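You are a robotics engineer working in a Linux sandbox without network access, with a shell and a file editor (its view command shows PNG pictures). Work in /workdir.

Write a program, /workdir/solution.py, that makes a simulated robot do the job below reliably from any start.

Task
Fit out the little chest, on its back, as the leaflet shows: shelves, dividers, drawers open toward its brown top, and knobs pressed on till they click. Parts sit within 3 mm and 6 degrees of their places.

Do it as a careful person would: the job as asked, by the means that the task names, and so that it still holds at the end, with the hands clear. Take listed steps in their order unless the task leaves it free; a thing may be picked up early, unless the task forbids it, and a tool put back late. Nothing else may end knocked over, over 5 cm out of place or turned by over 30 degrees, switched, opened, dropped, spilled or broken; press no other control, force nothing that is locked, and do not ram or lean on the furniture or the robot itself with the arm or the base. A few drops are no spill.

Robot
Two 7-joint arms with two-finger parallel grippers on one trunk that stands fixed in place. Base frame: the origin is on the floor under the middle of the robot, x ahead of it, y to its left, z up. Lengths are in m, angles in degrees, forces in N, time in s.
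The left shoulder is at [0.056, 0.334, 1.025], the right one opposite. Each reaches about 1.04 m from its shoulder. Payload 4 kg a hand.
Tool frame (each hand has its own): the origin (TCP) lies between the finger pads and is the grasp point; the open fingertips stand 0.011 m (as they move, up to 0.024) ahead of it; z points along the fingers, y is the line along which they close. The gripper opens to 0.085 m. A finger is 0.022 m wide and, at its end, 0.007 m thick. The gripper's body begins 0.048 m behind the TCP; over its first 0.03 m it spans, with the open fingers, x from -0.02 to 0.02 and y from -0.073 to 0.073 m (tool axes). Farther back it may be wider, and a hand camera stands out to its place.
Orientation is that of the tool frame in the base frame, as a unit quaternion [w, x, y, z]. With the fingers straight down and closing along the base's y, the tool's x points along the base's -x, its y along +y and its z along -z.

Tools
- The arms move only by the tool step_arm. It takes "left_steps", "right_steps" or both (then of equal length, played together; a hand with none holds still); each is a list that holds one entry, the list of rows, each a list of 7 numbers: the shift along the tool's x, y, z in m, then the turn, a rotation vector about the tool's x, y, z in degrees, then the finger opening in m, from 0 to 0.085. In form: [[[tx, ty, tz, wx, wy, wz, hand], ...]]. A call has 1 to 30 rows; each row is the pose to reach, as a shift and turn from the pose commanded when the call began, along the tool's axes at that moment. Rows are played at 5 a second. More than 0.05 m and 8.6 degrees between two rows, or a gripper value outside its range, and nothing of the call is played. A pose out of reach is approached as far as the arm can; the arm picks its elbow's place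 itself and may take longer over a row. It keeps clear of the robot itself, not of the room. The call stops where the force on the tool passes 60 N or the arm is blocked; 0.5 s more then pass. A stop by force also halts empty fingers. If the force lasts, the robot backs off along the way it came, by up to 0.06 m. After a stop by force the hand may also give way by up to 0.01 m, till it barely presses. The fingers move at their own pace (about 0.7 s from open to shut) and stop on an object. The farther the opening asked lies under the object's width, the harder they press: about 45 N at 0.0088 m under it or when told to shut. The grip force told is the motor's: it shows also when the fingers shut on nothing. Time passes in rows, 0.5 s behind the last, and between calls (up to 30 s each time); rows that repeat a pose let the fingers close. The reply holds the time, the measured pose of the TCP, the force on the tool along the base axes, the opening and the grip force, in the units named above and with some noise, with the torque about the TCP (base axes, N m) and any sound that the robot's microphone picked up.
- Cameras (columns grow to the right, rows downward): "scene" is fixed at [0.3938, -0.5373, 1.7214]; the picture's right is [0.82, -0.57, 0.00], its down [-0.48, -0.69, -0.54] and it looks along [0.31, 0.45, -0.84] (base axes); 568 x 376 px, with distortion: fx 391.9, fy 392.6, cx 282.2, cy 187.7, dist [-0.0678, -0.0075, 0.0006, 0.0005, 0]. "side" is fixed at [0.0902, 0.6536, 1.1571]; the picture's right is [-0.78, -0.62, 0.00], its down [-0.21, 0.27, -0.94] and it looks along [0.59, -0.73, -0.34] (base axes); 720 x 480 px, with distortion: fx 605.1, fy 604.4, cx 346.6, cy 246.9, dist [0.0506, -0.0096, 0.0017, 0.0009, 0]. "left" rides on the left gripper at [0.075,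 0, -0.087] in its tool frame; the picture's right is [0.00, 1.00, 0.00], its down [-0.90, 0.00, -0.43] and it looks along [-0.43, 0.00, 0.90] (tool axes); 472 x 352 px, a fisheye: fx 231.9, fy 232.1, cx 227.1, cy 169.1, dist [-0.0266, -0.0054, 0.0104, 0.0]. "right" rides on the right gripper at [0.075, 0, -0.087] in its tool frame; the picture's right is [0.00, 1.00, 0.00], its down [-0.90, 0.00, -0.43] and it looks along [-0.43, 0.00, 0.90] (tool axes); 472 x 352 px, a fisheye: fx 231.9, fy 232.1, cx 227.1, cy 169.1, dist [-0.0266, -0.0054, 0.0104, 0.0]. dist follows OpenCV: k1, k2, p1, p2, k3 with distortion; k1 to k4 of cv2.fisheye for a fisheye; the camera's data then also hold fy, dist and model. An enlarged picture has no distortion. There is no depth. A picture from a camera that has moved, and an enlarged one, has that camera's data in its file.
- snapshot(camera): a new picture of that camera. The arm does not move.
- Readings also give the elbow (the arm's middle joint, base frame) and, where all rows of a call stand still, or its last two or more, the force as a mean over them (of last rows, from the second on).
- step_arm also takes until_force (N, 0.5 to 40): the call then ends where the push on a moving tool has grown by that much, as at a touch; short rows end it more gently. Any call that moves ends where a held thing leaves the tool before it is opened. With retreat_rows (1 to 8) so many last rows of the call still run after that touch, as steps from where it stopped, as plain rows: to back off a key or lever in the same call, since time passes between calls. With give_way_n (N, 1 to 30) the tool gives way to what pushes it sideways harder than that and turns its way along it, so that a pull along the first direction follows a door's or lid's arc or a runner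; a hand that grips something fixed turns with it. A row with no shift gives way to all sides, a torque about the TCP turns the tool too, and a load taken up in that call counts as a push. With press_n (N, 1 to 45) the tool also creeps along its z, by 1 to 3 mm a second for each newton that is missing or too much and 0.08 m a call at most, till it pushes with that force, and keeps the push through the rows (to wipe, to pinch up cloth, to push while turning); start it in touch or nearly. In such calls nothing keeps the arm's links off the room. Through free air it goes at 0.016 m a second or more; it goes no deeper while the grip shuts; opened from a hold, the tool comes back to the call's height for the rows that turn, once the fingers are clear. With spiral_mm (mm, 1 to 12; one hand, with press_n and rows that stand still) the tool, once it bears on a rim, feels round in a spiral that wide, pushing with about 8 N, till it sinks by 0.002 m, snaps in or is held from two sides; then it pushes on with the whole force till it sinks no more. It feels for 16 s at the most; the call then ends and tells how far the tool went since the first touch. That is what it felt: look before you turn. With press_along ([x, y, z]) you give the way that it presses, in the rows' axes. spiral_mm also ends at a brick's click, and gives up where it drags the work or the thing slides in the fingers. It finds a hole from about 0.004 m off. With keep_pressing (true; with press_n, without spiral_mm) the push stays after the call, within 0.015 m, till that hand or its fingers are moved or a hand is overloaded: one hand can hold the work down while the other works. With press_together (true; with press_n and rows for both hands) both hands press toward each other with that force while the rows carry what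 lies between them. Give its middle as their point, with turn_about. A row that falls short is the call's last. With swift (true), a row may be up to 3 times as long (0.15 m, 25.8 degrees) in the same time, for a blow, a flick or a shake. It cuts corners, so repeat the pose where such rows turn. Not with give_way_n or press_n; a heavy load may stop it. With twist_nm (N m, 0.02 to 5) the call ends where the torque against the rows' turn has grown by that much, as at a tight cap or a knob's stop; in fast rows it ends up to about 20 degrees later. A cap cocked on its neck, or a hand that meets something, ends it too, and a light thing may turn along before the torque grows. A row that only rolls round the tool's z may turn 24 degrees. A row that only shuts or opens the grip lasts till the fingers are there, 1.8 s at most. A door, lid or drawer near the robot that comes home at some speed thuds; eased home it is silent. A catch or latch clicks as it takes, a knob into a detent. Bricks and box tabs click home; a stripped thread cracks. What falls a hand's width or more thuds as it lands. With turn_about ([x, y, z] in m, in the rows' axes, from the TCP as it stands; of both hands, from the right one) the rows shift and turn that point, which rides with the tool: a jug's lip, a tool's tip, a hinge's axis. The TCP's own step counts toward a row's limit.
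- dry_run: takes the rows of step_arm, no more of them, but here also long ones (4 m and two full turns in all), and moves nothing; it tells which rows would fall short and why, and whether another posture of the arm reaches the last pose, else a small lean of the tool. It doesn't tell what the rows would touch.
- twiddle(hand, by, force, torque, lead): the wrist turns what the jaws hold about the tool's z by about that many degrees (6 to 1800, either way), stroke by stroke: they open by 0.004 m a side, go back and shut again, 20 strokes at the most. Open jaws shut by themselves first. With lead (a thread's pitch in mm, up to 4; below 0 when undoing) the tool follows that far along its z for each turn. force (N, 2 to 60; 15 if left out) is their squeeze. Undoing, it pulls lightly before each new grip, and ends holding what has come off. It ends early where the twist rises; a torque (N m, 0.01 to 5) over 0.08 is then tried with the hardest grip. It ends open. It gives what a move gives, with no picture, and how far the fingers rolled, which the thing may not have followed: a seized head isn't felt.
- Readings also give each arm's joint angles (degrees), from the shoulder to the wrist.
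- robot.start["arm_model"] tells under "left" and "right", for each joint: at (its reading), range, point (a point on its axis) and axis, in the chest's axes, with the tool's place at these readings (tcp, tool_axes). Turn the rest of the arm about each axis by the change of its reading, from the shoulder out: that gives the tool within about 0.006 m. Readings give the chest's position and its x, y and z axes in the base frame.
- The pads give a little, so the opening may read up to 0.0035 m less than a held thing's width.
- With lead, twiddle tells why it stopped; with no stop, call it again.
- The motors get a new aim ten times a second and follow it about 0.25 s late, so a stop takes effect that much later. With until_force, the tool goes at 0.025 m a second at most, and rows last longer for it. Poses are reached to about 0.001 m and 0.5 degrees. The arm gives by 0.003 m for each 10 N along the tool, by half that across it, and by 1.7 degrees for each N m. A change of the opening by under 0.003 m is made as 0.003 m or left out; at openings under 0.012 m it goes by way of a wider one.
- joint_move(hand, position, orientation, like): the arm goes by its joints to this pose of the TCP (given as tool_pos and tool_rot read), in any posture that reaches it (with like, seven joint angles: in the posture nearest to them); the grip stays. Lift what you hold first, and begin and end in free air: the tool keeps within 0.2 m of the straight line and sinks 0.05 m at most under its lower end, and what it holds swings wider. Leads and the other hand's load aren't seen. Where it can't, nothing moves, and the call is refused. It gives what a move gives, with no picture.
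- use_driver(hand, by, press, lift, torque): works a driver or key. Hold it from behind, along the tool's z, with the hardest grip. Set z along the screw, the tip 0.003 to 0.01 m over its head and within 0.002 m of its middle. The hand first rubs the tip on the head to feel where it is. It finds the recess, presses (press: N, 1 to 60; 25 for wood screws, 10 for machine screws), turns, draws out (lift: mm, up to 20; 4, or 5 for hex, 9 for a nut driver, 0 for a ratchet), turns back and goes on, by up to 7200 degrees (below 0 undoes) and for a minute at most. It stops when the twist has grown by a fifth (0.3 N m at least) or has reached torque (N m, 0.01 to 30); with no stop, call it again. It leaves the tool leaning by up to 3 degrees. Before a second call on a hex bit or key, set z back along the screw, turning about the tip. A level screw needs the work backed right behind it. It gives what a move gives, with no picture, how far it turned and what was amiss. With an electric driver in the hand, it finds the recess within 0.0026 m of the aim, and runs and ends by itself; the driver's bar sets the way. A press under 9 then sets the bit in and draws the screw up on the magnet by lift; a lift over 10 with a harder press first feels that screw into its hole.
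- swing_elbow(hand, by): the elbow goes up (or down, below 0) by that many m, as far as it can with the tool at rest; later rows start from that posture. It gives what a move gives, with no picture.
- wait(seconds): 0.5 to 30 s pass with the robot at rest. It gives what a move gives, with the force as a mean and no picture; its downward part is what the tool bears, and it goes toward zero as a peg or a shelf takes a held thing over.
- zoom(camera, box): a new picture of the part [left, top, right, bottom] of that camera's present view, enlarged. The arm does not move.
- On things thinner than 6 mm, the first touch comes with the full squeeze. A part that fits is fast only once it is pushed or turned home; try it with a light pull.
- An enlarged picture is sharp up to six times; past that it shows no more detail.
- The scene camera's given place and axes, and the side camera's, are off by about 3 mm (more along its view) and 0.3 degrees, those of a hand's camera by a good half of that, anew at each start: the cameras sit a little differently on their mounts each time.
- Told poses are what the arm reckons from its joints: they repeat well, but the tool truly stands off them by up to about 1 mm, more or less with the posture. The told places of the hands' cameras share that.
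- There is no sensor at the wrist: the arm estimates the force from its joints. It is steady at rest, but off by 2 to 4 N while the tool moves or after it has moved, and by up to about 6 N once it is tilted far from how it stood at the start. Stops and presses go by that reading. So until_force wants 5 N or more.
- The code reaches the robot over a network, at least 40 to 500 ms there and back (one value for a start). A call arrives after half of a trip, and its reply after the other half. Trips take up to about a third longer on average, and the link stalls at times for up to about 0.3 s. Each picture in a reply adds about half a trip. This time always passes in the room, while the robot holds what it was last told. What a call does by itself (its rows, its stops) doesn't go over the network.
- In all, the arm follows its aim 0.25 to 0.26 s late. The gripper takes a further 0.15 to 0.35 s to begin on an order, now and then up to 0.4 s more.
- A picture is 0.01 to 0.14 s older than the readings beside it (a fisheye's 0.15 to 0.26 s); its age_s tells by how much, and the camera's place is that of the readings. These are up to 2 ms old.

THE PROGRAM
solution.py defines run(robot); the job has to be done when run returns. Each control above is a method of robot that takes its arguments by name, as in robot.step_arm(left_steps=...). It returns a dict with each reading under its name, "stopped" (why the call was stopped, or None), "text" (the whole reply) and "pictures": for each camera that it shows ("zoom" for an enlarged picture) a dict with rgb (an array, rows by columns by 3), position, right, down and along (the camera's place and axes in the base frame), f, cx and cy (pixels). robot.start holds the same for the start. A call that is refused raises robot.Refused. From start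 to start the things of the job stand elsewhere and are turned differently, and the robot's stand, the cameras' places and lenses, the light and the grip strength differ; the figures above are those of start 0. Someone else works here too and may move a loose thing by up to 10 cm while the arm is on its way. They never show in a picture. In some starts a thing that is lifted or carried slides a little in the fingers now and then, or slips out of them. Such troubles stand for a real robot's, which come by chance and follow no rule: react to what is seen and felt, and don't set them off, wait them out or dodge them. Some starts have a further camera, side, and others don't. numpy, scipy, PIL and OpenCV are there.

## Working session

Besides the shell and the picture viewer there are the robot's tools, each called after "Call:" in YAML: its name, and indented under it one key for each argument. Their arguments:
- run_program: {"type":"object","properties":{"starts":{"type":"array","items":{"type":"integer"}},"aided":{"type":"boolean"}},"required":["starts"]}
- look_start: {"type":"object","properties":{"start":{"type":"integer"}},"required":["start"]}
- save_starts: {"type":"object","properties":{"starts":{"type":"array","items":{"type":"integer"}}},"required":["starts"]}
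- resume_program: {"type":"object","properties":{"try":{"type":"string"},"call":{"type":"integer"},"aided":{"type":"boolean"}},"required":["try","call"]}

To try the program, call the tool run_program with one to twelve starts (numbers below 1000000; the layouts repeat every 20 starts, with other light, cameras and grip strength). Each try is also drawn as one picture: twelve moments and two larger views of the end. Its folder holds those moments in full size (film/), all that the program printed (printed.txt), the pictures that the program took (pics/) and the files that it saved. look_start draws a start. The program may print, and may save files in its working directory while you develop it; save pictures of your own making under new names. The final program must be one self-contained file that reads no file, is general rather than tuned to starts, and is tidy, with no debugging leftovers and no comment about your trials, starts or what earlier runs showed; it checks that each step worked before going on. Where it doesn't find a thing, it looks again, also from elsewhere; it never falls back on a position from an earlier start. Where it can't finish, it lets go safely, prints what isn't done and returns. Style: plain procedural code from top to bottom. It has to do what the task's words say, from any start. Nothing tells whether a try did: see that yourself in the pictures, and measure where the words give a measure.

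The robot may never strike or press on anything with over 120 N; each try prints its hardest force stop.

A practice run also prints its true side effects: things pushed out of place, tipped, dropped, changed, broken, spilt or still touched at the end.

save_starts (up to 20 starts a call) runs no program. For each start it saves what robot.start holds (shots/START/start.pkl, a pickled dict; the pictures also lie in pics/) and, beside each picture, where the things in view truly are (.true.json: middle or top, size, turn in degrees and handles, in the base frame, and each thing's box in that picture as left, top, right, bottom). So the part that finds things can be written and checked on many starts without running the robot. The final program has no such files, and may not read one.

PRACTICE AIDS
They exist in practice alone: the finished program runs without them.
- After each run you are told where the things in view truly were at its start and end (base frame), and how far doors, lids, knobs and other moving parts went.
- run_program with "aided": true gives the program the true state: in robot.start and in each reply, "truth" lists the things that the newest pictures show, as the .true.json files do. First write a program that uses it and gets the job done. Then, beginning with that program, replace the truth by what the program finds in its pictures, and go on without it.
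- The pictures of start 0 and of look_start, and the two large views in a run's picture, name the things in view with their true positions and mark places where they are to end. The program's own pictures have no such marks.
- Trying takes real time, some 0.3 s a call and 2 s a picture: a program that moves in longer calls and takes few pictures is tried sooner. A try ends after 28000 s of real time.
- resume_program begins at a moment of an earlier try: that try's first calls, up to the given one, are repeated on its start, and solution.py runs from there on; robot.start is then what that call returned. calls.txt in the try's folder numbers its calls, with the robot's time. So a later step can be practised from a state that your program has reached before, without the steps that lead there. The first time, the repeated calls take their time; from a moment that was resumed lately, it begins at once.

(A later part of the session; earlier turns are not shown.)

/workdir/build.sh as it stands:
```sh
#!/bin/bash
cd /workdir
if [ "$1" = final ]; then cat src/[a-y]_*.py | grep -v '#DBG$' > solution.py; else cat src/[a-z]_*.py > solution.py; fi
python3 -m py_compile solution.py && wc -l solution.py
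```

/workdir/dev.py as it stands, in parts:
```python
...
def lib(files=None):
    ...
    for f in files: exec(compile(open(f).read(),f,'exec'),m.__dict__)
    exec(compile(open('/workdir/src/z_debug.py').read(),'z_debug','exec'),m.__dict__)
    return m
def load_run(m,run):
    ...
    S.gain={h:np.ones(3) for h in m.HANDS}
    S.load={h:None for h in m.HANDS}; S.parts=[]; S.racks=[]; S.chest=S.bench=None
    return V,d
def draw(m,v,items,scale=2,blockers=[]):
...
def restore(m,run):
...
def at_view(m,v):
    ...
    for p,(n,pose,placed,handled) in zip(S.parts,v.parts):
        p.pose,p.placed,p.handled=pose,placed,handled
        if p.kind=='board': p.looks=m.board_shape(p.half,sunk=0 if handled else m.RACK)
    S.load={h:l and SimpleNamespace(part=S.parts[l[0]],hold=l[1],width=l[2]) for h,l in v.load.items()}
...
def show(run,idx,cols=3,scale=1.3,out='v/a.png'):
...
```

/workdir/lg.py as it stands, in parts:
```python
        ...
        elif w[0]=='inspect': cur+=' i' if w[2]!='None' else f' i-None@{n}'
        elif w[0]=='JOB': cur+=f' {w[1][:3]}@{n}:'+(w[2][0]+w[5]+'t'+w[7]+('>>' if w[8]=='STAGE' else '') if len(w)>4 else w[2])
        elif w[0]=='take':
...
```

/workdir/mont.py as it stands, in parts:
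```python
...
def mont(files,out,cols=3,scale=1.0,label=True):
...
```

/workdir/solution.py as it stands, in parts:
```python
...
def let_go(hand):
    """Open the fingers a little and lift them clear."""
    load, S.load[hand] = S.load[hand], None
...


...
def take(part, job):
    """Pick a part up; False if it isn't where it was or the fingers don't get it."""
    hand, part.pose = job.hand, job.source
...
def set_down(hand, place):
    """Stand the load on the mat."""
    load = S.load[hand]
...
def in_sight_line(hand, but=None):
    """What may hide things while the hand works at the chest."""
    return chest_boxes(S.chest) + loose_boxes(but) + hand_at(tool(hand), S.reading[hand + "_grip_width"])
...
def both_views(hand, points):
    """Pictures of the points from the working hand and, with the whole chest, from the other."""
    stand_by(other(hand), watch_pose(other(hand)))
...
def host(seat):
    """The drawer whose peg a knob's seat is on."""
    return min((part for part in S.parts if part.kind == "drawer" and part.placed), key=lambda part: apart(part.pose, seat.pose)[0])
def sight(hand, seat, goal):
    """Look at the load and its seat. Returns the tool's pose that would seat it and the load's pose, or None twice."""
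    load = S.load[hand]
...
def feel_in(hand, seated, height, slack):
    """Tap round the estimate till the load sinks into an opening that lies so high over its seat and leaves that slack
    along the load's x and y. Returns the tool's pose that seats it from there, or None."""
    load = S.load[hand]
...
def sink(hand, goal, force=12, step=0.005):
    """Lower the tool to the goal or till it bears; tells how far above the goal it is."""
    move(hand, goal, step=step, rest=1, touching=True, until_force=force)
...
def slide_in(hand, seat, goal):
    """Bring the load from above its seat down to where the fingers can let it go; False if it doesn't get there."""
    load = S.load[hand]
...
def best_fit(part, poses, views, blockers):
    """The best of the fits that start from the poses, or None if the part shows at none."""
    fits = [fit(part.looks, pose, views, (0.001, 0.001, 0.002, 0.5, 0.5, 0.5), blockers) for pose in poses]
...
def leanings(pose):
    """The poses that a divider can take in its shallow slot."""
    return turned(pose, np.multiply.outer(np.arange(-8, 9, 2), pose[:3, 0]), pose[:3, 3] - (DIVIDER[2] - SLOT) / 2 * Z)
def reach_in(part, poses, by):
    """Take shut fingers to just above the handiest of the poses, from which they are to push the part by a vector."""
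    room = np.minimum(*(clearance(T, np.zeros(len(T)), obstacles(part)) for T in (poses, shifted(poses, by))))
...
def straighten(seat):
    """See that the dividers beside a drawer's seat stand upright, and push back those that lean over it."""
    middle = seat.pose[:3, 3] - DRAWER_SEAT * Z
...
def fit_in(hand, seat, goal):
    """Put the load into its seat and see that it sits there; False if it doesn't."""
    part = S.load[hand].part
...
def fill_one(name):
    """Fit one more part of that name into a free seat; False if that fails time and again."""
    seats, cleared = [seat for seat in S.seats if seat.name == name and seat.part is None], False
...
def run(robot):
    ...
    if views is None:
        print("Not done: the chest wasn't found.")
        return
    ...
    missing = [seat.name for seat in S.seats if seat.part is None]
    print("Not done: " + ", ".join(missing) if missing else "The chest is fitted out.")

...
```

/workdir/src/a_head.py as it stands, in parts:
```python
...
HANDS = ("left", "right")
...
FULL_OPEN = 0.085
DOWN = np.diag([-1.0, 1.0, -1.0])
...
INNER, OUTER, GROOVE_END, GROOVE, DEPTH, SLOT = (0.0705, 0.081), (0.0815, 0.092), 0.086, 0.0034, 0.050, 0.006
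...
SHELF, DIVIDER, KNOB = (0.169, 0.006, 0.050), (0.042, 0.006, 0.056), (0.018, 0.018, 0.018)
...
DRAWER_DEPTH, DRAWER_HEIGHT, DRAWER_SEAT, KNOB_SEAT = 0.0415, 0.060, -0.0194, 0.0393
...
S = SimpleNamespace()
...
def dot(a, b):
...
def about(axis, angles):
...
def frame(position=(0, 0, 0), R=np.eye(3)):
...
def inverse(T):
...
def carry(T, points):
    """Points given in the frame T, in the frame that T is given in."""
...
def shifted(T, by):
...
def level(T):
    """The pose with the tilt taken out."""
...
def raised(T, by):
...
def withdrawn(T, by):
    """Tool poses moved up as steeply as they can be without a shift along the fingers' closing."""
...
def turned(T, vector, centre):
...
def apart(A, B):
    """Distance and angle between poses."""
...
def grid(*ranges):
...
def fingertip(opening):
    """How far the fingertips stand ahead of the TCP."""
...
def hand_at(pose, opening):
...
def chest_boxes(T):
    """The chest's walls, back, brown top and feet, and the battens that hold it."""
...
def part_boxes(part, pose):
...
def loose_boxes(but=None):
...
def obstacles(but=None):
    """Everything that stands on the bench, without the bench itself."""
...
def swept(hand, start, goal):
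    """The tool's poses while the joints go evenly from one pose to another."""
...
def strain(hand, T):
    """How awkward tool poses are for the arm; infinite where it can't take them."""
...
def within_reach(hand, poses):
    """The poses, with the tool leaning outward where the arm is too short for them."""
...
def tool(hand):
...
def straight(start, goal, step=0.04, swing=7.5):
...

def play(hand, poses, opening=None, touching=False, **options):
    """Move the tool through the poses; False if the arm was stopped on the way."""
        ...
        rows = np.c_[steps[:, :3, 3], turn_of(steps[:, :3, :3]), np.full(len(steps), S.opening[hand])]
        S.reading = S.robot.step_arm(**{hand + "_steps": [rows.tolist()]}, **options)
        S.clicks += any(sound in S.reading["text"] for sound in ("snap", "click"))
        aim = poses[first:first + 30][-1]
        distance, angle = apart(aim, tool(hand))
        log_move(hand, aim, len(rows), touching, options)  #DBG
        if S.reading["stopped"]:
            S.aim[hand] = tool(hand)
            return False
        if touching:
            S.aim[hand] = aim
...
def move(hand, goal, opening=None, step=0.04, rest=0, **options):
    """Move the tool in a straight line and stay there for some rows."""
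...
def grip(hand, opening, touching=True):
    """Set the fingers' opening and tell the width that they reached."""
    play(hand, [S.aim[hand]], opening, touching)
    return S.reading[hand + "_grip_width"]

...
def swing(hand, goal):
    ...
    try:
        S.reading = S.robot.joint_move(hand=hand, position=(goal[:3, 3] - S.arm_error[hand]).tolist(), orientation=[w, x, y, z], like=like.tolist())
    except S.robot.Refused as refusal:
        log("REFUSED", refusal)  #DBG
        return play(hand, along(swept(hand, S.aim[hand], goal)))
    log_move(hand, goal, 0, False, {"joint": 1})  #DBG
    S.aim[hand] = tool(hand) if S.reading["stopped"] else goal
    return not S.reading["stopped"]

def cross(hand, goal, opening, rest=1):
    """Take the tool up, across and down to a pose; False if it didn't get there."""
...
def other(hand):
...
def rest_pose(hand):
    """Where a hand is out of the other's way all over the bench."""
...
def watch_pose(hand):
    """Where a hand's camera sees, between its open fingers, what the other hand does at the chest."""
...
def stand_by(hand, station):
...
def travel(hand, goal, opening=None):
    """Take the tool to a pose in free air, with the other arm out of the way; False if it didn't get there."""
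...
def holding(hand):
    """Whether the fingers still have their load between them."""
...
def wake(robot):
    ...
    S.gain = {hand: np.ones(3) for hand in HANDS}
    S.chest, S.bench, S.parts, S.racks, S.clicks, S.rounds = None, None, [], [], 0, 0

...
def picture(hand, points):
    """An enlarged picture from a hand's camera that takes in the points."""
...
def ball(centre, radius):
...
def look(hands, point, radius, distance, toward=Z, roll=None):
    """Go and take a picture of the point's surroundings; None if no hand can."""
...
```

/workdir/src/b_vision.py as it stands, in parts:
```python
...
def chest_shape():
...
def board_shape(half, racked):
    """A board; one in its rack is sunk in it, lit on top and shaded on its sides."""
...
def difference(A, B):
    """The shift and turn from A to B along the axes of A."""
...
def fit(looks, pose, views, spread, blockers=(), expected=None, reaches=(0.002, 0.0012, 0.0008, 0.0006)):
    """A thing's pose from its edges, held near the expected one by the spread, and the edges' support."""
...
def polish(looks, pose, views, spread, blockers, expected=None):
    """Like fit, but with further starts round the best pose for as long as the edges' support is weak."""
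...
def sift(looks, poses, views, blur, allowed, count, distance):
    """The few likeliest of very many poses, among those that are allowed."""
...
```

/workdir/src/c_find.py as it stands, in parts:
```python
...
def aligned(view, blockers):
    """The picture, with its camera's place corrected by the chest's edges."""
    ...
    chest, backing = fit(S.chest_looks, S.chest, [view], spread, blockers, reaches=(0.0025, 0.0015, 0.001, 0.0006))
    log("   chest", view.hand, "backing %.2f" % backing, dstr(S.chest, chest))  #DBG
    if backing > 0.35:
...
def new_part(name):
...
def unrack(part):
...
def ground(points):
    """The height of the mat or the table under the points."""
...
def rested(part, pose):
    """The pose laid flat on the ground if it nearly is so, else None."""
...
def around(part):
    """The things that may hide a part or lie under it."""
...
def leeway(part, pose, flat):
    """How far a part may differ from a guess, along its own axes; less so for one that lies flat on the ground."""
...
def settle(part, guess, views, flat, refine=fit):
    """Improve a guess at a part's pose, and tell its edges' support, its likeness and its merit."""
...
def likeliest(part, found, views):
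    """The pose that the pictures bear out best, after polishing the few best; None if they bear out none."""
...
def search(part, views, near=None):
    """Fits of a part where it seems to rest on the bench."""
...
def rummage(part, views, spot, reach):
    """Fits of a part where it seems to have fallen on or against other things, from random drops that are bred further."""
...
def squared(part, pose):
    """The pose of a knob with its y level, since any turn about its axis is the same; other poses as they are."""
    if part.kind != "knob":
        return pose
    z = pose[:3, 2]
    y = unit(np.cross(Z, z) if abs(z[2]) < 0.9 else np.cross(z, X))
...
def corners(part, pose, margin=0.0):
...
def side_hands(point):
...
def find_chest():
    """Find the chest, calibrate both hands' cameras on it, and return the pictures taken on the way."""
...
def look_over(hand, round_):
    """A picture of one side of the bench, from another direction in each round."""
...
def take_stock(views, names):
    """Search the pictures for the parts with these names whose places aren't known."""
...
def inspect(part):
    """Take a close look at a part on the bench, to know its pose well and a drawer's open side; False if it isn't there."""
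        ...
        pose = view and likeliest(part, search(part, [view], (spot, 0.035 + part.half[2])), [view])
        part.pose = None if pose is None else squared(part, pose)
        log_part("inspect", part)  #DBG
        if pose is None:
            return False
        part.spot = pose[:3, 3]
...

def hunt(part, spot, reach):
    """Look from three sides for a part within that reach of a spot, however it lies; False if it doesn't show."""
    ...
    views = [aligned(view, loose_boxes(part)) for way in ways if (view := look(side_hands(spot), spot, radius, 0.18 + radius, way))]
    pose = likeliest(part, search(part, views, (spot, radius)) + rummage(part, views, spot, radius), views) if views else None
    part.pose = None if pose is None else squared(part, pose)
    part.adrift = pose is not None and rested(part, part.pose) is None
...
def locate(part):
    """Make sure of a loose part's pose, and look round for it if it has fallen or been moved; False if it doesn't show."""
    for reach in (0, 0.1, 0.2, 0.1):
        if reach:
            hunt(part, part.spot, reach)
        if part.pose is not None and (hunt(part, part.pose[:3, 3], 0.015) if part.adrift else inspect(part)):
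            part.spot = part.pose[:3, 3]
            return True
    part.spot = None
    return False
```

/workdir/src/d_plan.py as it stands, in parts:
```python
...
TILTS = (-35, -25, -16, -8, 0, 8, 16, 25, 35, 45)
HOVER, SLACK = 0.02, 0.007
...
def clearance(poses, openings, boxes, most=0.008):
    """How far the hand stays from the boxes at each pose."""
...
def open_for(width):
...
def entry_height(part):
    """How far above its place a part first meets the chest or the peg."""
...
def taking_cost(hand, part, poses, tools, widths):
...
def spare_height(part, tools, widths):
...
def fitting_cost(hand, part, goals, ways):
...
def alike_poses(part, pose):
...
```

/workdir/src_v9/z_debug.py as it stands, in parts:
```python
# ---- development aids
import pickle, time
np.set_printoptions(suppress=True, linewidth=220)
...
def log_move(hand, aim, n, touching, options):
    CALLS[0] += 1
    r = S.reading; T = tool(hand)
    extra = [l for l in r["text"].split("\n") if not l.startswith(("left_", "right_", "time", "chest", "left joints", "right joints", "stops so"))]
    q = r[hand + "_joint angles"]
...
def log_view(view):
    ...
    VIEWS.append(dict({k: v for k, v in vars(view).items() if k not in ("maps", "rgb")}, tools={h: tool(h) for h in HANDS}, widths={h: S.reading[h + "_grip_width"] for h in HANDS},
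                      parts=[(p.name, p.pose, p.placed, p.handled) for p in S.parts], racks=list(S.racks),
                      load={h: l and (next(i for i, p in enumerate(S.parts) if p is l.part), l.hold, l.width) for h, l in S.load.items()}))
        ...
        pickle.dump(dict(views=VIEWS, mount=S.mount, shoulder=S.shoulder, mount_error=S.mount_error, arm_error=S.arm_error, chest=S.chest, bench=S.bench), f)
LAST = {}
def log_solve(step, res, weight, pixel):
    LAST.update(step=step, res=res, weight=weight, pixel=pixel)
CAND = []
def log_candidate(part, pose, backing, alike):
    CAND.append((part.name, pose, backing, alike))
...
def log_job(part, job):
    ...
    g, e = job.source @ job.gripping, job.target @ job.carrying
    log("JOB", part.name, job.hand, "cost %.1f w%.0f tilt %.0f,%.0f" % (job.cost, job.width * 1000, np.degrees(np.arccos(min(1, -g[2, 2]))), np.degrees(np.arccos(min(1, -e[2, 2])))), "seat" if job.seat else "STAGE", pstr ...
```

```bash
cd /workdir && python3 - <<'E'
import re
p='src/a_head.py'; s=open(p).read()
s=s.replace('''def play(hand, poses, opening=None, touching=False, **options):''','''def heed(reply):
    """Keep a move's readings, after the fingers have shut if a load slipped out; True if the move was stopped."""
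    S.clicks += any(sound in reply["text"] for sound in ("snap", "click"))
    S.reading = S.robot.wait(seconds=1) if "left the tool" in (reply["stopped"] or "") else reply
    log_reply(reply)  #DBG
    return bool(reply["stopped"])


def play(hand, poses, opening=None, touching=False, **options):''')
s=s.replace('''        S.reading = S.robot.step_arm(**{hand + "_steps": [rows.tolist()]}, **options)
        S.clicks += any(sound in S.reading["text"] for sound in ("snap", "click"))
''','''        stopped = heed(S.robot.step_arm(**{hand + "_steps": [rows.tolist()]}, **options))
''')
s=s.replace('''        if S.reading["stopped"]:
            S.aim[hand] = tool(hand)
            return False
        if touching:''','''        if stopped:
            S.aim[hand] = tool(hand)
            return False
        if touching:''')
s=s.replace('''        S.reading = S.robot.joint_move(hand=hand, position=(goal[:3, 3] - S.arm_error[hand]).tolist(), orientation=[w, x, y, z], like=like.tolist())
    except S.robot.Refused as refusal:
        log("REFUSED", refusal)  #DBG
''','''        stopped = heed(S.robot.joint_move(hand=hand, position=(goal[:3, 3] - S.arm_error[hand]).tolist(), orientation=[w, x, y, z], like=like.tolist()))
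    except S.robot.Refused:
        log("REFUSED", sys.exc_info()[1])  #DBG
''')
s=s.replace('''    S.aim[hand] = tool(hand) if S.reading["stopped"] else goal
    return not S.reading["stopped"]''','''    S.aim[hand] = tool(hand) if stopped else goal
    return not stopped''')
open(p,'w').write(s)

p='src/c_find.py'; s=open(p).read()
s=s.replace('''def hunt(part, spot, reach):''','''def seat_poses(part, spot, reach):
    """Poses that the part would have if it had dropped into a free seat within that reach of a spot."""
    seats = [seat for seat in S.seats if seat.name == part.name and seat.part is None]
    return [raised(seat.pose, height) for seat in seats if np.linalg.norm(seat.pose[:2, 3] - spot[:2]) < reach
            for height in np.arange(0, entry_height(part), 0.005)]


def hunt(part, spot, reach):''')
s=s.replace('''    pose = likeliest(part, search(part, views, (spot, radius)) + rummage(part, views, spot, radius), views) if views else None
''','''    found = views and search(part, views, (spot, radius)) + rummage(part, views, spot, radius)
    pose = likeliest(part, found + [settle(part, pose, views, False) for pose in seat_poses(part, spot, reach)], views) if views else None
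''')
open(p,'w').write(s)
E
cat > src/e_work.py <<'E'


# ---------------------------------------------------------------- handling parts

PECK = 0.003


def rise(hand, by):
    """Draw the tool straight up."""
    start = S.aim[hand]
    return play(hand, list(within_reach(hand, withdrawn(start, np.r_[np.arange(0.004, by, 0.008), by, by][:, None]))))


def let_go(hand):
    """Open the fingers a little and lift them clear."""
    load, S.load[hand] = S.load[hand], None
    load.part.pose = squared(load.part, tool(hand) @ load.hold)
    load.part.spot, load.part.adrift = load.part.pose[:3, 3], False
    grip(hand, min(load.width + SLACK, FULL_OPEN))
    rise(hand, 0.035)


def lost(hand):
    """Whether the hand is without a load; one that has slipped out is to be looked for under the hand."""
    load = S.load[hand]
    if load and not holding(hand):
        S.load[hand], load.part.pose, load.part.spot = None, None, (tool(hand) @ load.hold)[:3, 3]
        load.part.spot[2] = S.chest[2, 3] - 0.03
        log("LOST", load.part.name, np.round(load.part.spot, 3))  #DBG
        rise(hand, 0.04)
    return S.load[hand] is None


def close_on(hand, part, goal, hold, width):
    """Reach to a pose and shut the fingers on the part; False, with the fingers open, if they don't get it."""
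    move(hand, goal, step=0.005, rest=1, until_force=10)
    miss = difference(goal, tool(hand))[:3]
    if np.linalg.norm(miss) < 0.003:
        if max(width - 0.006, 0.002) < grip(hand, 0) < width + 0.004:
            S.load[hand] = SimpleNamespace(part=part, hold=shifted(hold, -miss * (1, 0, 1)), width=width)
            return True
        grip(hand, open_for(width))
    return False


def take(part, job):
    """Pick a part up; False if it isn't where it was or the fingers don't get it."""
    hand, part.pose = job.hand, job.source
    if not travel(hand, withdrawn(part.pose @ job.gripping, 0.03), open_for(job.width)):
        return False
    view = picture(hand, corners(part, part.pose, 0.015))
    flat = None if part.adrift else rested(part, part.pose)
    spread = leeway(part, part.pose, flat is not None)
    pose, backing = fit(part.looks, part.pose, [view], spread, around(part), flat, (0.003, 0.002, 0.001, 0.0006))
    if backing < 0.55:
        pose, backing = polish(part.looks, pose, [view], spread, around(part), part.pose if flat is None else flat)
    log("take", part.name, "backing %.2f" % backing, "moved", dstr(part.pose, pose), "flat", flat is not None)  #DBG
    if backing < 0.5:
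        return False
    part.pose, goal = pose, pose @ job.gripping
    move(hand, withdrawn(goal, 0.018))
    if not close_on(hand, part, goal, inverse(job.carrying), job.width):
        rise(hand, 0.03)
        return False
    unrack(part)
    rise(hand, 0.016)
    return not lost(hand)


def check_hold(hand, views):
    """Find from the pictures how the load sits in the fingers, also where it has slid or swung; False if it doesn't show."""
    load, T = S.load[hand], views[0].fix @ tool(hand)
    looks, expected, blockers = load.part.looks, T @ load.hold, in_sight_line(hand)
    closing = np.abs(load.hold[1, :3])
    spread = np.r_[0.0015 - 0.0012 * closing, 0.15 + closing]
    pose, backing = fit(looks, expected, views, spread, blockers)
    if backing < 0.68:
        step = min(np.degrees(0.004 / np.linalg.norm(load.part.half)), 10)
        slides = grid(np.arange(-0.009, 0.0091, 0.0015), [0], np.arange(-0.006, 0.0151, 0.0015))
        pinch = frame((fingertip(load.width) - 0.007) * Z)
        poses = (T @ pinch @ frame(slides[:, None], about(Y, np.arange(-90, 90.1, step))) @ inverse(pinch) @ load.hold).reshape(-1, 4, 4)
        spread = np.r_[0.002 - 0.0016 * closing, 0.5 + step * closing]
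        starts = [expected] + sift(looks, poses, views, 0.002, None, 40 if load.part.kind == "knob" else 10, 0.002)
        slid = max((fit(looks, start, views, spread, blockers) for start in starts), key=lambda found: found[1])
        slid = polish(looks, slid[0], views, spread, blockers)
        if slid[1] > backing + 0.07:
            pose, backing = slid
    log("   hold", load.part.name, "backing %.2f" % backing, dstr(expected, pose))  #DBG
    if backing > 0.5:
        load.hold = inverse(T) @ pose
    return backing > 0.5


def set_down(hand, place):
    """Stand the load on the mat."""
    load = S.load[hand]
    if travel(hand, raised(place @ inverse(load.hold), 0.035)):
        check_hold(hand, [picture(hand, corners(load.part, tool(hand) @ load.hold, 0.02))])
        goal = place @ inverse(load.hold)
        if np.isinf(taking_cost(hand, load.part, place[None], inverse(load.hold)[None], np.array([load.width]))[0, 0]):
            goal = raised(S.aim[hand], -0.05)
        move(hand, raised(goal, max(S.aim[hand][2, 3] - goal[2, 3], 0.03)))
        if not lost(hand):
            sink(hand, raised(goal, -0.002), 8, 0.004)
    if not lost(hand):
        let_go(hand)


def put_aside(hand):
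    """Stand a load that wouldn't go in on the mat, upright if it can be, else as it hangs."""
    load = S.load[hand]
    places = resting_places(load.part)
    cost = taking_cost(hand, load.part, places, inverse(load.hold)[None], np.array([load.width]))[:, 0] + 10 * (1 - places[:, 2, 2])
    if np.isinf(cost).all():
        places = frame(places[:, :3, 3], (tool(hand) @ load.hold)[:3, :3])
        places = raised(places, ground(places[:, :3, 3]) - corners(load.part, places)[..., 2].min(1))
        cost = np.minimum(strain(hand, places @ inverse(load.hold)), 100) + apart(places, tool(hand))[0]
    set_down(hand, places[cost.argmin()])


def hand_over(hand, passing):
    """Give the load to the other hand; False if it stays where it was or is lost."""
    load, taker = S.load[hand], other(hand)
    back = frame(-0.08 * Z)
    if not travel(hand, passing.pose @ inverse(load.hold)) or not cross(taker, passing.pose @ passing.grasp @ back, open_for(passing.width)):
        return False
    for distance in (0.06, 0.025):
        if lost(hand) or not check_hold(hand, [picture(taker, corners(load.part, tool(hand) @ load.hold, 0.012))]):
            break
        goal = tool(hand) @ load.hold @ passing.grasp
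        move(taker, goal @ frame(-distance * Z), rest=1)
    else:
        if close_on(taker, load.part, goal, inverse(passing.grasp), passing.width):
            S.load[hand] = None
    empty = hand if S.load[taker] else taker
    grip(empty, open_for(load.width if S.load[taker] else passing.width))
    move(empty, S.aim[empty] @ back, step=0.015)
    stand_by(empty, watch_pose(empty))
    return empty == hand


# ---------------------------------------------------------------- fitting parts in

def in_sight_line(hand, but=None):
    """What may hide things while the hand works at the chest."""
    return chest_boxes(S.chest) + loose_boxes(but) + hand_at(tool(hand), S.reading[hand + "_grip_width"])


def both_views(hand, points):
    """Pictures of the points from the working hand and, with the whole chest, from the other."""
    stand_by(other(hand), watch_pose(other(hand)))
    load = S.load[hand]
    blockers = in_sight_line(hand) + (part_boxes(load.part, tool(hand) @ load.hold) if load else [])
    rim = carry(S.chest, grid((-OUTER[0], OUTER[0]), (-OUTER[1], OUTER[1]), [0]))
    return [aligned(picture(hand, points), blockers), aligned(picture(other(hand), np.r_[points, rim]), blockers)]


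def host(seat):
    """The drawer whose peg a knob's seat is on."""
    return min((part for part in S.parts if part.kind == "drawer" and part.placed), key=lambda part: apart(part.pose, seat.pose)[0])


def sight(hand, seat, goal):
    """Look at the load and its seat. Returns the tool's pose that would seat it and the load's pose, or None twice."""
    load = S.load[hand]
    part = load.part
    opening = corners(part, raised(goal, entry_height(part)), 0.0)[::2]
    views = both_views(hand, np.r_[corners(part, tool(hand) @ load.hold, 0.008), ball(opening.mean(0), 0.06), opening])
    if lost(hand) or not check_hold(hand, views):
        return None, None
    pose = views[0].fix @ tool(hand) @ load.hold
    if part.kind == "knob":
        drawer = host(seat)
        drawer.pose, _ = fit(drawer.looks, drawer.pose, views, (0.001, 0.001, 0.001, 0.5, 0.5, 0.5),
                             in_sight_line(hand, drawer) + part_boxes(part, pose))
        seat.pose = drawer.pose @ frame(KNOB_SEAT * Z)
        log("   host", drawer.name, "backing %.2f" % _, np.round((seat.pose[:3, 3] - goal[:3, 3]) * 1000, 1))  #DBG
        goal = frame(seat.pose[:3, 3], goal[:3, :3])
    return inverse(views[0].fix) @ goal @ inverse(load.hold), pose


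def line_up(hand, seat, goal):
    """Hold the load over its seat and look, till it hangs as it should. Returns the tool's pose that would seat it, or None."""
    load = S.load[hand]
    seated = goal @ inverse(load.hold)
    for _ in range(3):
        planned = seated
        if not travel(hand, raised(planned, entry_height(load.part) + HOVER)):
            break
        seated, _ = sight(hand, seat, goal)
        if seated is None or apart(seated, planned)[1] < 4:
            return seated
        way = SimpleNamespace(carrying=inverse(load.hold)[None], width=np.array([load.width]), makeshift=False)
        if np.isinf(fitting_cost(hand, load.part, goal[None], way)[0, 0]):
            break
    return None


def feel_in(hand, seated, height, slack):
    """Tap round the estimate till the load sinks into an opening that lies so high over its seat and leaves that slack
    along the load's x and y. Returns the tool's pose that seats it from there, or None."""
    load = S.load[hand]
    place, lever = seated @ load.hold, np.radians(load.part.half[1::-1]) * (load.part.kind != "knob")
    errors = np.random.default_rng(2).normal(size=(700, 3)) * (0.0008, 0.0008, 0.25)

    def chance(tries):
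        off = np.abs(tries[:, None] - errors)
        return (0.5 + 0.5 * np.tanh((slack - off[..., :2] - off[..., 2:] * lever) / 0.0003)).prod(-1)

    belief, offset, chances = np.ones(len(errors)), np.zeros(3), chance(errors)
    for _ in range(10):
        aim = place @ frame((*offset[:2], 0), about(Z, offset[2])) @ inverse(load.hold)
        above = raised(aim, height + 0.003)
        back = raised(S.aim[hand], max(above[2, 3] - S.aim[hand][2, 3], 0))
        rows = straight(S.aim[hand], back) + straight(back, above, 0.007) + list(raised(aim, height + np.array([0.003, 0, -PECK, -PECK])))
        if not play(hand, rows, touching=True) or lost(hand):
            return None
        reached = difference(place, tool(hand) @ load.hold)
        log("   peck", np.round(offset * (1000, 1000, 1), 2), "reached", np.round(reached * ((1000,) * 3 + (1,) * 3) - (0, 0, 1000 * (height - PECK), 0, 0, 0), 2))  #DBG
        if reached[2] < height - 0.55 * PECK:
            return aim
        belief *= 1 - 0.85 * chance(reached[None, [0, 1, 5]])[0]
        offset = errors[(chances @ belief).argmax()]
    return None


def sink(hand, goal, force=12, step=0.005):
    """Lower the tool to the goal or till it bears; tells how far above the goal it is."""
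    move(hand, goal, step=step, rest=1, touching=True, until_force=force)
    return tool(hand)[2, 3] - goal[2, 3]


def clicked():
    """Whether there has been a click since the last knob went home."""
    return S.clicks > 0


def press_till_click(hand, seated):
    """Push down ever harder till the knob clicks; False if it doesn't."""
    for force in (16, 26, 36):
        if not clicked():
            sink(hand, raised(seated, -0.0005 * force), force, 0.0015)
    return clicked()


def slide_in(hand, seat, goal, seated):
    """Bring the load from above its seat down to where the fingers can let it go; False if it doesn't get there."""
    load = S.load[hand]
    part, entry = load.part, entry_height(load.part)
    slack = {"shelf": (0.0015, 0.0004), "divider": (0.0007, 1), "knob": (0.0011, 0.0011)}.get(part.name, (0.0008, 0.0008))
    seated = feel_in(hand, seated, entry, slack)
    if part.kind == "knob":
        return clicked() or seated is not None and press_till_click(hand, seated)
    if seated is None or sink(hand, raised(seated, entry - 0.012)) > 0.003 or lost(hand):
        return False
    centred, pose = sight(hand, seat, goal)
    log("   inside", pose is not None and dstr(goal, pose))  #DBG
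    if pose is None or corners(part, inverse(goal) @ pose)[::2, 2].max() + part.half[2] > entry - 0.005:
        return False
    if part.name == "divider":
        if sink(hand, raised(seated, SLOT + 0.003)) > 0.002 or lost(hand):
            return False
        seated = feel_in(hand, seated, SLOT, (1, 0.0004))
        if seated is None:
            return False
    if part.kind == "drawer":
        seated = shifted(centred, 0.0006 * S.chest[:3, 1])
    spare = min(spare_height(part, seated[None], np.array([load.width]))[0], 0.03)
    return sink(hand, raised(seated, spare or -0.001)) < (0.004 if part.name == "divider" else 0.02)


def best_fit(part, poses, views, blockers):
    """The best of the fits that start from the poses, or None if the part shows at none."""
    fits = [fit(part.looks, pose, views, (0.001, 0.001, 0.002, 0.5, 0.5, 0.5), blockers) for pose in poses]
    pose, backing = max(fits, key=lambda found: found[1])
    log("   best", part.name, np.round([b for _, b in fits], 2))  #DBG
    return pose if backing > 0.45 else None


def leanings(pose):
    """The poses that a divider can take in its shallow slot."""
    return turned(pose, np.multiply.outer(np.arange(-8, 9, 2), pose[:3, 0]), pose[:3, 3] - (DIVIDER[2] - SLOT) / 2 * Z)


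def reach_in(part, poses, by):
    """Take shut fingers to just above the handiest of the poses, from which they are to push the part by a vector."""
    room = np.minimum(*(clearance(T, np.zeros(len(T)), obstacles(part)) for T in (poses, shifted(poses, by))))
    cost = np.array([strain(hand, raised(poses, 0.02)) + 300 * (0.008 - room) + apart(poses, S.aim[hand])[0] for hand in HANDS])
    h, k = np.unravel_index(cost.argmin(), cost.shape)
    return (HANDS[h], poses[k]) if travel(HANDS[h], raised(poses[k], 0.02), 0) else (None, None)


def push_home(part, seat):
    """Press a part down onto its seat with shut fingers, and tell which hand did it."""
    spot = carry(part.pose, np.array([(0.016 * (part.kind == "drawer"), 0, part.half[2])]))[0]
    angles = grid(np.arange(0, 360, 15), TILTS[:-1])
    R = about(Z, angles[:, 0]) @ DOWN @ about(Y, angles[:, 1])
    lowest = R[:, :, 2] * fingertip(0) - R[:, :, 0] * 0.011 * np.sign(np.round(R[:, 2, :1], 3))
    by = (seat.pose[2, 3] - part.pose[2, 3]) * Z
    hand, pose = reach_in(part, frame(spot - lowest, R), by)
    if hand:
        move(hand, raised(pose, 0.006))
        if part.kind == "knob":
            press_till_click(hand, shifted(pose, by))
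        else:
            sink(hand, shifted(pose, by - 0.006 * Z), 15, 0.003)
        rise(hand, 0.04)
        grip(hand, 0.04, False)
    return hand


def straighten(seat):
    """See that the dividers beside a drawer's seat stand upright, and push back those that lean over it."""
    middle = seat.pose[:3, 3] - DRAWER_SEAT * Z
    for place in S.seats:
        offset = difference(frame(middle, S.chest[:3, :3]), place.pose)
        if place.name != "divider" or abs(offset[0]) > 0.01 or abs(offset[1]) > 0.05:
            continue
        divider, push = place.part, np.sign(offset[1]) * S.chest[:3, 1]
        for _ in range(3):
            view = look(side_hands(middle), middle, 0.09, 0.22)
            blockers = chest_boxes(S.chest) + loose_boxes(divider)
            pose = view and best_fit(divider, leanings(place.pose), [aligned(view, blockers)], blockers)
            lean = 0.007 if pose is None else dot(place.pose[:3, 3] - pose[:3, 3], push) - divider.half[2] * dot(pose[:3, 2], push)
            log("lean", "%.1f" % (1000 * lean), "found", float(pose is not None))  #DBG
            if lean < 0.001:
                break
            R = about(push, np.array(TILTS[1:-2]))[:, None] @ S.chest[:3, :3] @ about(Z, np.array([-90, 90])) @ DOWN
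            tip = place.pose[:3, 3] + (divider.half[2] - 0.008) * Z - 0.026 * push
            hand, start = reach_in(divider, frame(tip - R[..., 2] * fingertip(0), R).reshape(-1, 4, 4), 0.013 * push)
            if hand:
                if sink(hand, start, 8) < 0.003:
                    move(hand, shifted(start, 0.013 * push), step=0.002, rest=1, touching=True, until_force=8)
                    move(hand, shifted(start, 0.007 * push), step=0.003)
                rise(hand, 0.04)


def seat_under(part, seats):
    """The seat that a part is in or has begun to enter, or None."""
    for seat in seats:
        off = difference(seat.pose, alike_poses(part, part.pose))
        straight_in = (np.hypot(off[:, 0], off[:, 1]) < 0.0045) & (np.linalg.norm(off[:, 3:], axis=1) < 12)
        if (straight_in & (off[:, 2] < entry_height(part) - 0.002)).any():
            return seat
    return None


def see_home(hand, seat, part):
    """Check that a part sits in its seat, and press it down if it stands proud; False if it isn't there or won't go down."""
    goal = frame(seat.pose[:3, 3], level(part.pose)[:3, :3])
    for pushes in range(3):
        views = both_views(hand, np.r_[corners(part, part.pose, 0.008), ball(goal[:3, 3] + part.half[2] * Z, 0.07)])
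        poses = raised(goal, np.arange(0, max(part.pose[2, 3] - goal[2, 3], 0) + 0.005, 0.004))
        pose = best_fit(part, np.r_[poses, leanings(goal)] if part.name == "divider" else poses, views, in_sight_line(hand, part))
        part.pose, part.adrift = goal if pose is None and part.kind == "knob" and clicked() else pose, True
        if part.pose is None:
            break
        log("   seated?", part.name, dstr(goal, part.pose))  #DBG
        if part.pose[2, 3] - goal[2, 3] < 0.002 and (part.kind != "knob" or clicked() or pushes):
            seat.part, part.placed, S.clicks = part, True, 0
            return True
        hand = pushes < 2 and push_home(part, seat) or hand
    return False


def fit_in(hand, seat, goal):
    """Put the load into its seat and see that it sits there; False if it doesn't."""
    part, S.clicks = S.load[hand].part, 0
    for _ in range(2):
        seated = line_up(hand, seat, goal)
        done = seated is not None and slide_in(hand, seat, goal, seated)
        if lost(hand):
            break
        if done:
            let_go(hand)
            return see_home(hand, seat, part)
        rise(hand, max(goal[2, 3] + entry_height(part) + HOVER - (tool(hand) @ S.load[hand].hold)[2, 3], 0.005))
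        if lost(hand) or seated is None:
            break
    return False


# ---------------------------------------------------------------- the job

def next_part(name):
    """A loose part of that name, a fallen one first, after more looks round the bench if none is known; None if none shows."""
    loose = [part for part in S.parts if part.name == name and not part.placed]
    for round_ in range(4):
        known = [part for part in loose if part.spot is not None]
        if known:
            return min(known, key=lambda part: part.tries + part.spot[0] + part.spot[1] - 3 * (part.pose is None or part.adrift))
        S.rounds += 2
        views = [view for hand in HANDS for k in (0, 1) if (view := look_over(hand, S.rounds + k))]
        take_stock(views, [name])
        if loose[0].spot is None and (round_ or not loose[0].racked):
            unrack(loose[0])
            take_stock(views, [name])
        if loose[0].spot is None and not loose[0].racked and hunt(loose[0], S.chest[:3, 3] - 0.03 * Z, 0.13):
            loose[0].spot = loose[0].pose[:3, 3]
    return None


def carry_out(part, job):
    """Take a part and bring it where the job says; True if it is then in its seat."""
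    hand = job.hand
    if not take(part, job):
        return False
    if job.seat is None:
        set_down(hand, job.target)
        return False
    if job.passing and hand_over(hand, job.passing):
        hand = other(hand)
    if not lost(hand) and (hand != job.hand or not job.passing) and fit_in(hand, job.seat, job.target):
        return True
    if not lost(hand):
        put_aside(hand)
    return False


def fill_one(name):
    """Fit one more part of that name into a free seat; False if that fails time and again."""
    seats = [seat for seat in S.seats if seat.name == name and seat.part is None]
    for _ in range(12):
        part = next_part(name)
        if part is None:
            return False
        part.tries += 1
        if not locate(part):
            continue
        seat = seat_under(part, seats)
        if seat and see_home(side_hands(part.spot)[0], seat, part):
            return True
        job = part.pose is not None and plan(part, seats)
        log_job(part, job)  #DBG
        if job and job.seat and part.kind == "drawer":
            straighten(job.seat)
        if job and carry_out(part, job):
            return True
    return False


def fit_out():
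    """Find the chest and the parts, and go through the leaflet's steps for as long as they succeed."""
    views = find_chest()
    if views is None:
        return
    log("chest", pstr(S.chest), "arm", np.round(S.arm_error["left"] * 1000, 2), [dstr(np.eye(4), S.mount_error[h]) for h in HANDS])  #DBG
    S.seats = leaflet()
    S.parts = [new_part(seat.name) for seat in S.seats]
    take_stock(views, dict.fromkeys(part.name for part in S.parts))
    for part in S.parts: log("stock", part.name, pstr(part.pose))  #DBG
    for name in [seat.name for seat in S.seats]:
        if not fill_one(name):
            break
        log("DONE", name)  #DBG


def run(robot):
    wake(robot)
    S.chest_looks, S.seats = chest_shape(), []
    try:
        fit_out()
    except robot.Refused as refusal:
        print("A call was refused:", refusal)
    for hand in HANDS:
        if not lost(hand):
            put_aside(hand)
    for hand in HANDS:
        stand_by(hand, rest_pose(hand))
    missing = [seat.name for seat in S.seats if seat.part is None] if S.seats else ["everything, as the chest wasn't found"]
    print("Not done: " + ", ".join(missing) if missing else "The chest is fitted out.")
E
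python3 - <<'E'
p='/workdir/src/z_debug.py'; s=open(p).read()
s=s.replace("import pickle, time","import pickle, sys, time")
s=s.replace('''    r = S.reading; T = tool(hand)
    extra = [l for l in r["text"]''','''    r = S.reading; T = tool(hand)
    extra = [l for l in LAST["reply"]["text"]''')
s=s.replace("LAST = {}\n",'''LAST = {}
def log_reply(reply):
    LAST["reply"] = reply
    CALLS[0] += reply is not S.reading
''')
s=s.replace("(p.name, p.pose, p.placed, p.handled)","(p.name, p.pose, p.placed, not p.racked)")
s=s.replace('''"cost %.1f w%.0f tilt %.0f,%.0f" % (job.cost, job.width''','''"cost 0 w%.0f tilt %.0f,%.0f" % (job.width''').replace('''"seat" if job.seat else "STAGE"''','''"PASS" if job.passing else "seat" if job.seat else "STAGE"''')
s+='''
DROP = 0.0
_swing = swing
def swing(hand, goal):
    load = S.load[hand]
    if DROP and load and not hasattr(load.part, "fell"):
        random = LAST.setdefault("random", np.random.default_rng(int(S.chest[0, 3] * 1e6)))
        load.part.fell = True
        if random.random() < DROP:
            k = int(random.choice([0, 24, 24] + list(random.integers(25, size=4))))
            _swing(hand, swept(hand, S.aim[hand], goal)[k])
            log("DROPPING", load.part.name, k, pstr(tool(hand) @ load.hold))
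            grip(hand, min(load.width + 0.012, FULL_OPEN)); grip(hand, 0)
            return False
    return _swing(hand, goal)
'''
open(p,'w').write(s)
p='/workdir/dev.py'; s=open(p).read()
s=s.replace('''        p.pose,p.placed,p.handled=pose,placed,handled
        if p.kind=='board': p.looks=m.board_shape(p.half,sunk=0 if handled else m.RACK)''','''        p.pose,p.placed=pose,placed
        if p.kind=='board': p.racked=not handled; p.looks=m.board_shape(p.half,not handled)
    for s in S.seats:
        s.part=next((p for p in S.parts if p.placed and p.name==s.name and m.apart(p.pose,s.pose)[0]<.01),None)''')
s=s.replace("S.parts=[]; S.racks=[];","S.parts=[]; S.racks=[]; S.rounds=0; S.clicks=0;")
open(p,'w').write(s)
p='/workdir/lg.py'; s=open(p).read()
s=s.replace("('>>' if w[8]=='STAGE' else '')","{'STAGE':'>>','PASS':'><'}.get(w[8],'')")
open(p,'w').write(s)
E
cd /workdir && ./build.sh
```

```text
2006 solution.py
```

```bash
cd /workdir && python3 - <<'E'
def sub(p, *pairs):
    s=open(p).read()
    for a,b in pairs:
        assert s.count(a)==1,(p,a,s.count(a))
        s=s.replace(a,b)
    open(p,'w').write(s)
sub('src/a_head.py',
('S.clicks += any(','S.clicked |= any('),
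('S.racks, S.clicks, S.rounds = None, None, [], [], 0, 0','S.racks, S.clicked, S.rounds = None, None, [], [], False, 0'))
sub('src/c_find.py',
('''    """The pose of a knob with its y level, since any turn about its axis is the same; other poses as they are."""
    if part.kind != "knob":
        return pose
''','''    """Of the poses in which a part looks the same, one with a board's z upward or a knob's y level."""
    if part.kind != "knob":
        return pose @ frame(R=about(X, 180)) if part.kind == "board" and pose[2, 2] < 0 else pose
'''),
('''    part.pose = None if pose is None else squared(part, pose)
    part.adrift = pose is not None and rested(part, part.pose) is None
''','''    part.pose = None if pose is None else squared(part, pose)
    if pose is not None:
        part.spot, part.adrift = pose[:3, 3], rested(part, part.pose) is None
'''),
('''    for reach in (0, 0.1, 0.2, 0.1):
        if reach:
            hunt(part, part.spot, reach)
        if part.pose is not None and (hunt(part, part.pose[:3, 3], 0.015) if part.adrift else inspect(part)):
            part.spot = part.pose[:3, 3]
            return True
''','''    spot = part.spot
    for reach in (0, 0.1, 0.2, 0.1):
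        if reach:
            hunt(part, spot, reach)
        if part.pose is not None and (hunt(part, part.spot, 0.015) if part.adrift else inspect(part)):
            return True
'''))
sub('src/e_work.py',
('''    """Draw the tool straight up."""
    start = S.aim[hand]
    return play(hand, list(within_reach(hand, withdrawn(start, np.r_[np.arange(0.004, by, 0.008), by, by][:, None]))))
''','''    """Lift the load straight up, or draw the fingers out from round a part."""
    start, heights = S.aim[hand], np.r_[np.arange(0.004, by, 0.008), by, by]
    play(hand, list(within_reach(hand, raised(start, heights) if S.load[hand] else withdrawn(start, heights[:, None]))))
'''),
('''        if not lost(hand):
            sink(hand, raised(goal, -0.002), 8, 0.004)
''','''        for force in (8, 14):
            if lost(hand) or sink(hand, raised(goal, -0.002), force, 0.004) < 0.006:
                break
'''),
('''def clicked():
    """Whether there has been a click since the last knob went home."""
    return S.clicks > 0


''',''),
('''        if not clicked():
            sink(hand, raised(seated, -0.0005 * force), force, 0.0015)
    return clicked()
''','''        sink(hand, raised(seated, -0.0005 * force), force, 0.0015)
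        if S.clicked:
            break
    return S.clicked


def entered(part, pose, seat):
    """Whether a part at that pose is in a seat or has begun to enter it."""
    off = difference(seat.pose, alike_poses(part, pose))
    straight_in = (np.hypot(off[:, 0], off[:, 1]) < 0.0045) & (np.linalg.norm(off[:, 3:], axis=1) < 12)
    return (straight_in & (off[:, 2] < entry_height(part) - 0.002)).any()
'''),
('''        return clicked() or seated is not None and press_till_click(hand, seated)
''','''        if S.clicked or seated is not None and press_till_click(hand, seated):
            return True
        _, pose = sight(hand, seat, goal)
        return pose is not None and entered(part, pose, seat)
'''),
('''def seat_under(part, seats):
    """The seat that a part is in or has begun to enter, or None."""
    for seat in seats:
        off = difference(seat.pose, alike_poses(part, part.pose))
        straight_in = (np.hypot(off[:, 0], off[:, 1]) < 0.0045) & (np.linalg.norm(off[:, 3:], axis=1) < 12)
        if (straight_in & (off[:, 2] < entry_height(part) - 0.002)).any():
            return seat
    return None


''',''),
('part.kind == "knob" and clicked() else','part.kind == "knob" and S.clicked else'),
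('or clicked() or pushes','or S.clicked or pushes'),
('seat.part, part.placed, S.clicks = part, True, 0','seat.part, part.placed, S.clicked = part, True, False'),
('part, S.clicks = S.load[hand].part, 0','part, S.clicked = S.load[hand].part, False'),
('''        seat = seat_under(part, seats)
        if seat and see_home(side_hands(part.spot)[0], seat, part):
            return True
''','''        seat = next((seat for seat in seats if entered(part, part.pose, seat)), None)
        if seat and see_home(side_hands(part.spot)[0], seat, part):
            return True
'''),
('''    for round_ in range(4):
        known''','''    for round_ in range(5):
        known'''),
('''        S.rounds += 2
        views = [view for hand in HANDS for k in (0, 1) if (view := look_over(hand, S.rounds + k))]
        take_stock(views, [name])
        if loose[0].spot is None and (round_ or not loose[0].racked):
            unrack(loose[0])
            take_stock(views, [name])
        if loose[0].spot is None and not loose[0].racked and hunt(loose[0], S.chest[:3, 3] - 0.03 * Z, 0.13):
            loose[0].spot = loose[0].pose[:3, 3]
''','''        if round_ % 2 and hunt(loose[0], S.chest[:3, 3] - 0.03 * Z, 0.13):
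            continue
        S.rounds += 2
        take_stock([view for hand in HANDS for k in (0, 1) if (view := look_over(hand, S.rounds + k))], [name])
'''))
sub('dev.py',('S.clicks=0','S.clicked=False'))
E
./build.sh; cat > htest.py <<'E'
from dev import *
import os
m=lib()
def case(run,idx):
    V=restore(m,run); S=m.S
    m.LOG[:]=[sys.stdout]
    at_view(m,V[idx[0]])
    hand=[h for h in m.HANDS if S.load[h]][0]; load=S.load[hand]
    bl=m.in_sight_line(hand)+m.part_boxes(load.part,m.tool(hand)@load.hold)
    views=[m.aligned(V[i],bl) for i in idx]
    t=time.time(); ok=m.check_hold(hand,views); print(run,idx,ok,'%.1fs'%(time.time()-t))
    pose=views[0].fix@m.tool(hand)@load.hold
    return [draw(m,v,[(load.part.looks,pose)],1.5,m.in_sight_line(hand)) for v in views]
ims=[]
for a in sys.argv[1:]:
    r,i=a.split(':'); ims+=case(r,list(map(int,i.split(','))))
mont(ims,'v/a.png',2)
E
python3 htest.py 008_start32:128,129 010_start23:92,93
```

```text
2000 solution.py
[  0    0.0 c  2.2]    chest left backing 0.80 (-0.60 -0.00 0.05 | 0.00 -0.00 0.03)
[  0    0.0 c  2.3]    chest right backing 0.97 (-0.03 -0.00 0.32 | 0.01 0.02 0.00)
[  0    0.0 c  5.3]    hold knob backing 0.64 (-3.39 0.53 7.29 | -0.63 20.43 0.08)
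008_start32 [128, 129] True 3.0s
[  0    0.0 c  7.1]    chest right backing 0.24 (-0.45 0.00 -0.02 | 0.00 0.00 -0.00)
[  0    0.0 c  7.2]    chest left backing 0.94 (-1.23 1.87 -1.91 | 0.02 0.00 -0.22)
[  0    0.0 c  9.6]    hold blue backing 0.73 (9.90 0.59 2.27 | 0.97 -35.36 0.10)
010_start23 [92, 93] True 2.5s
```

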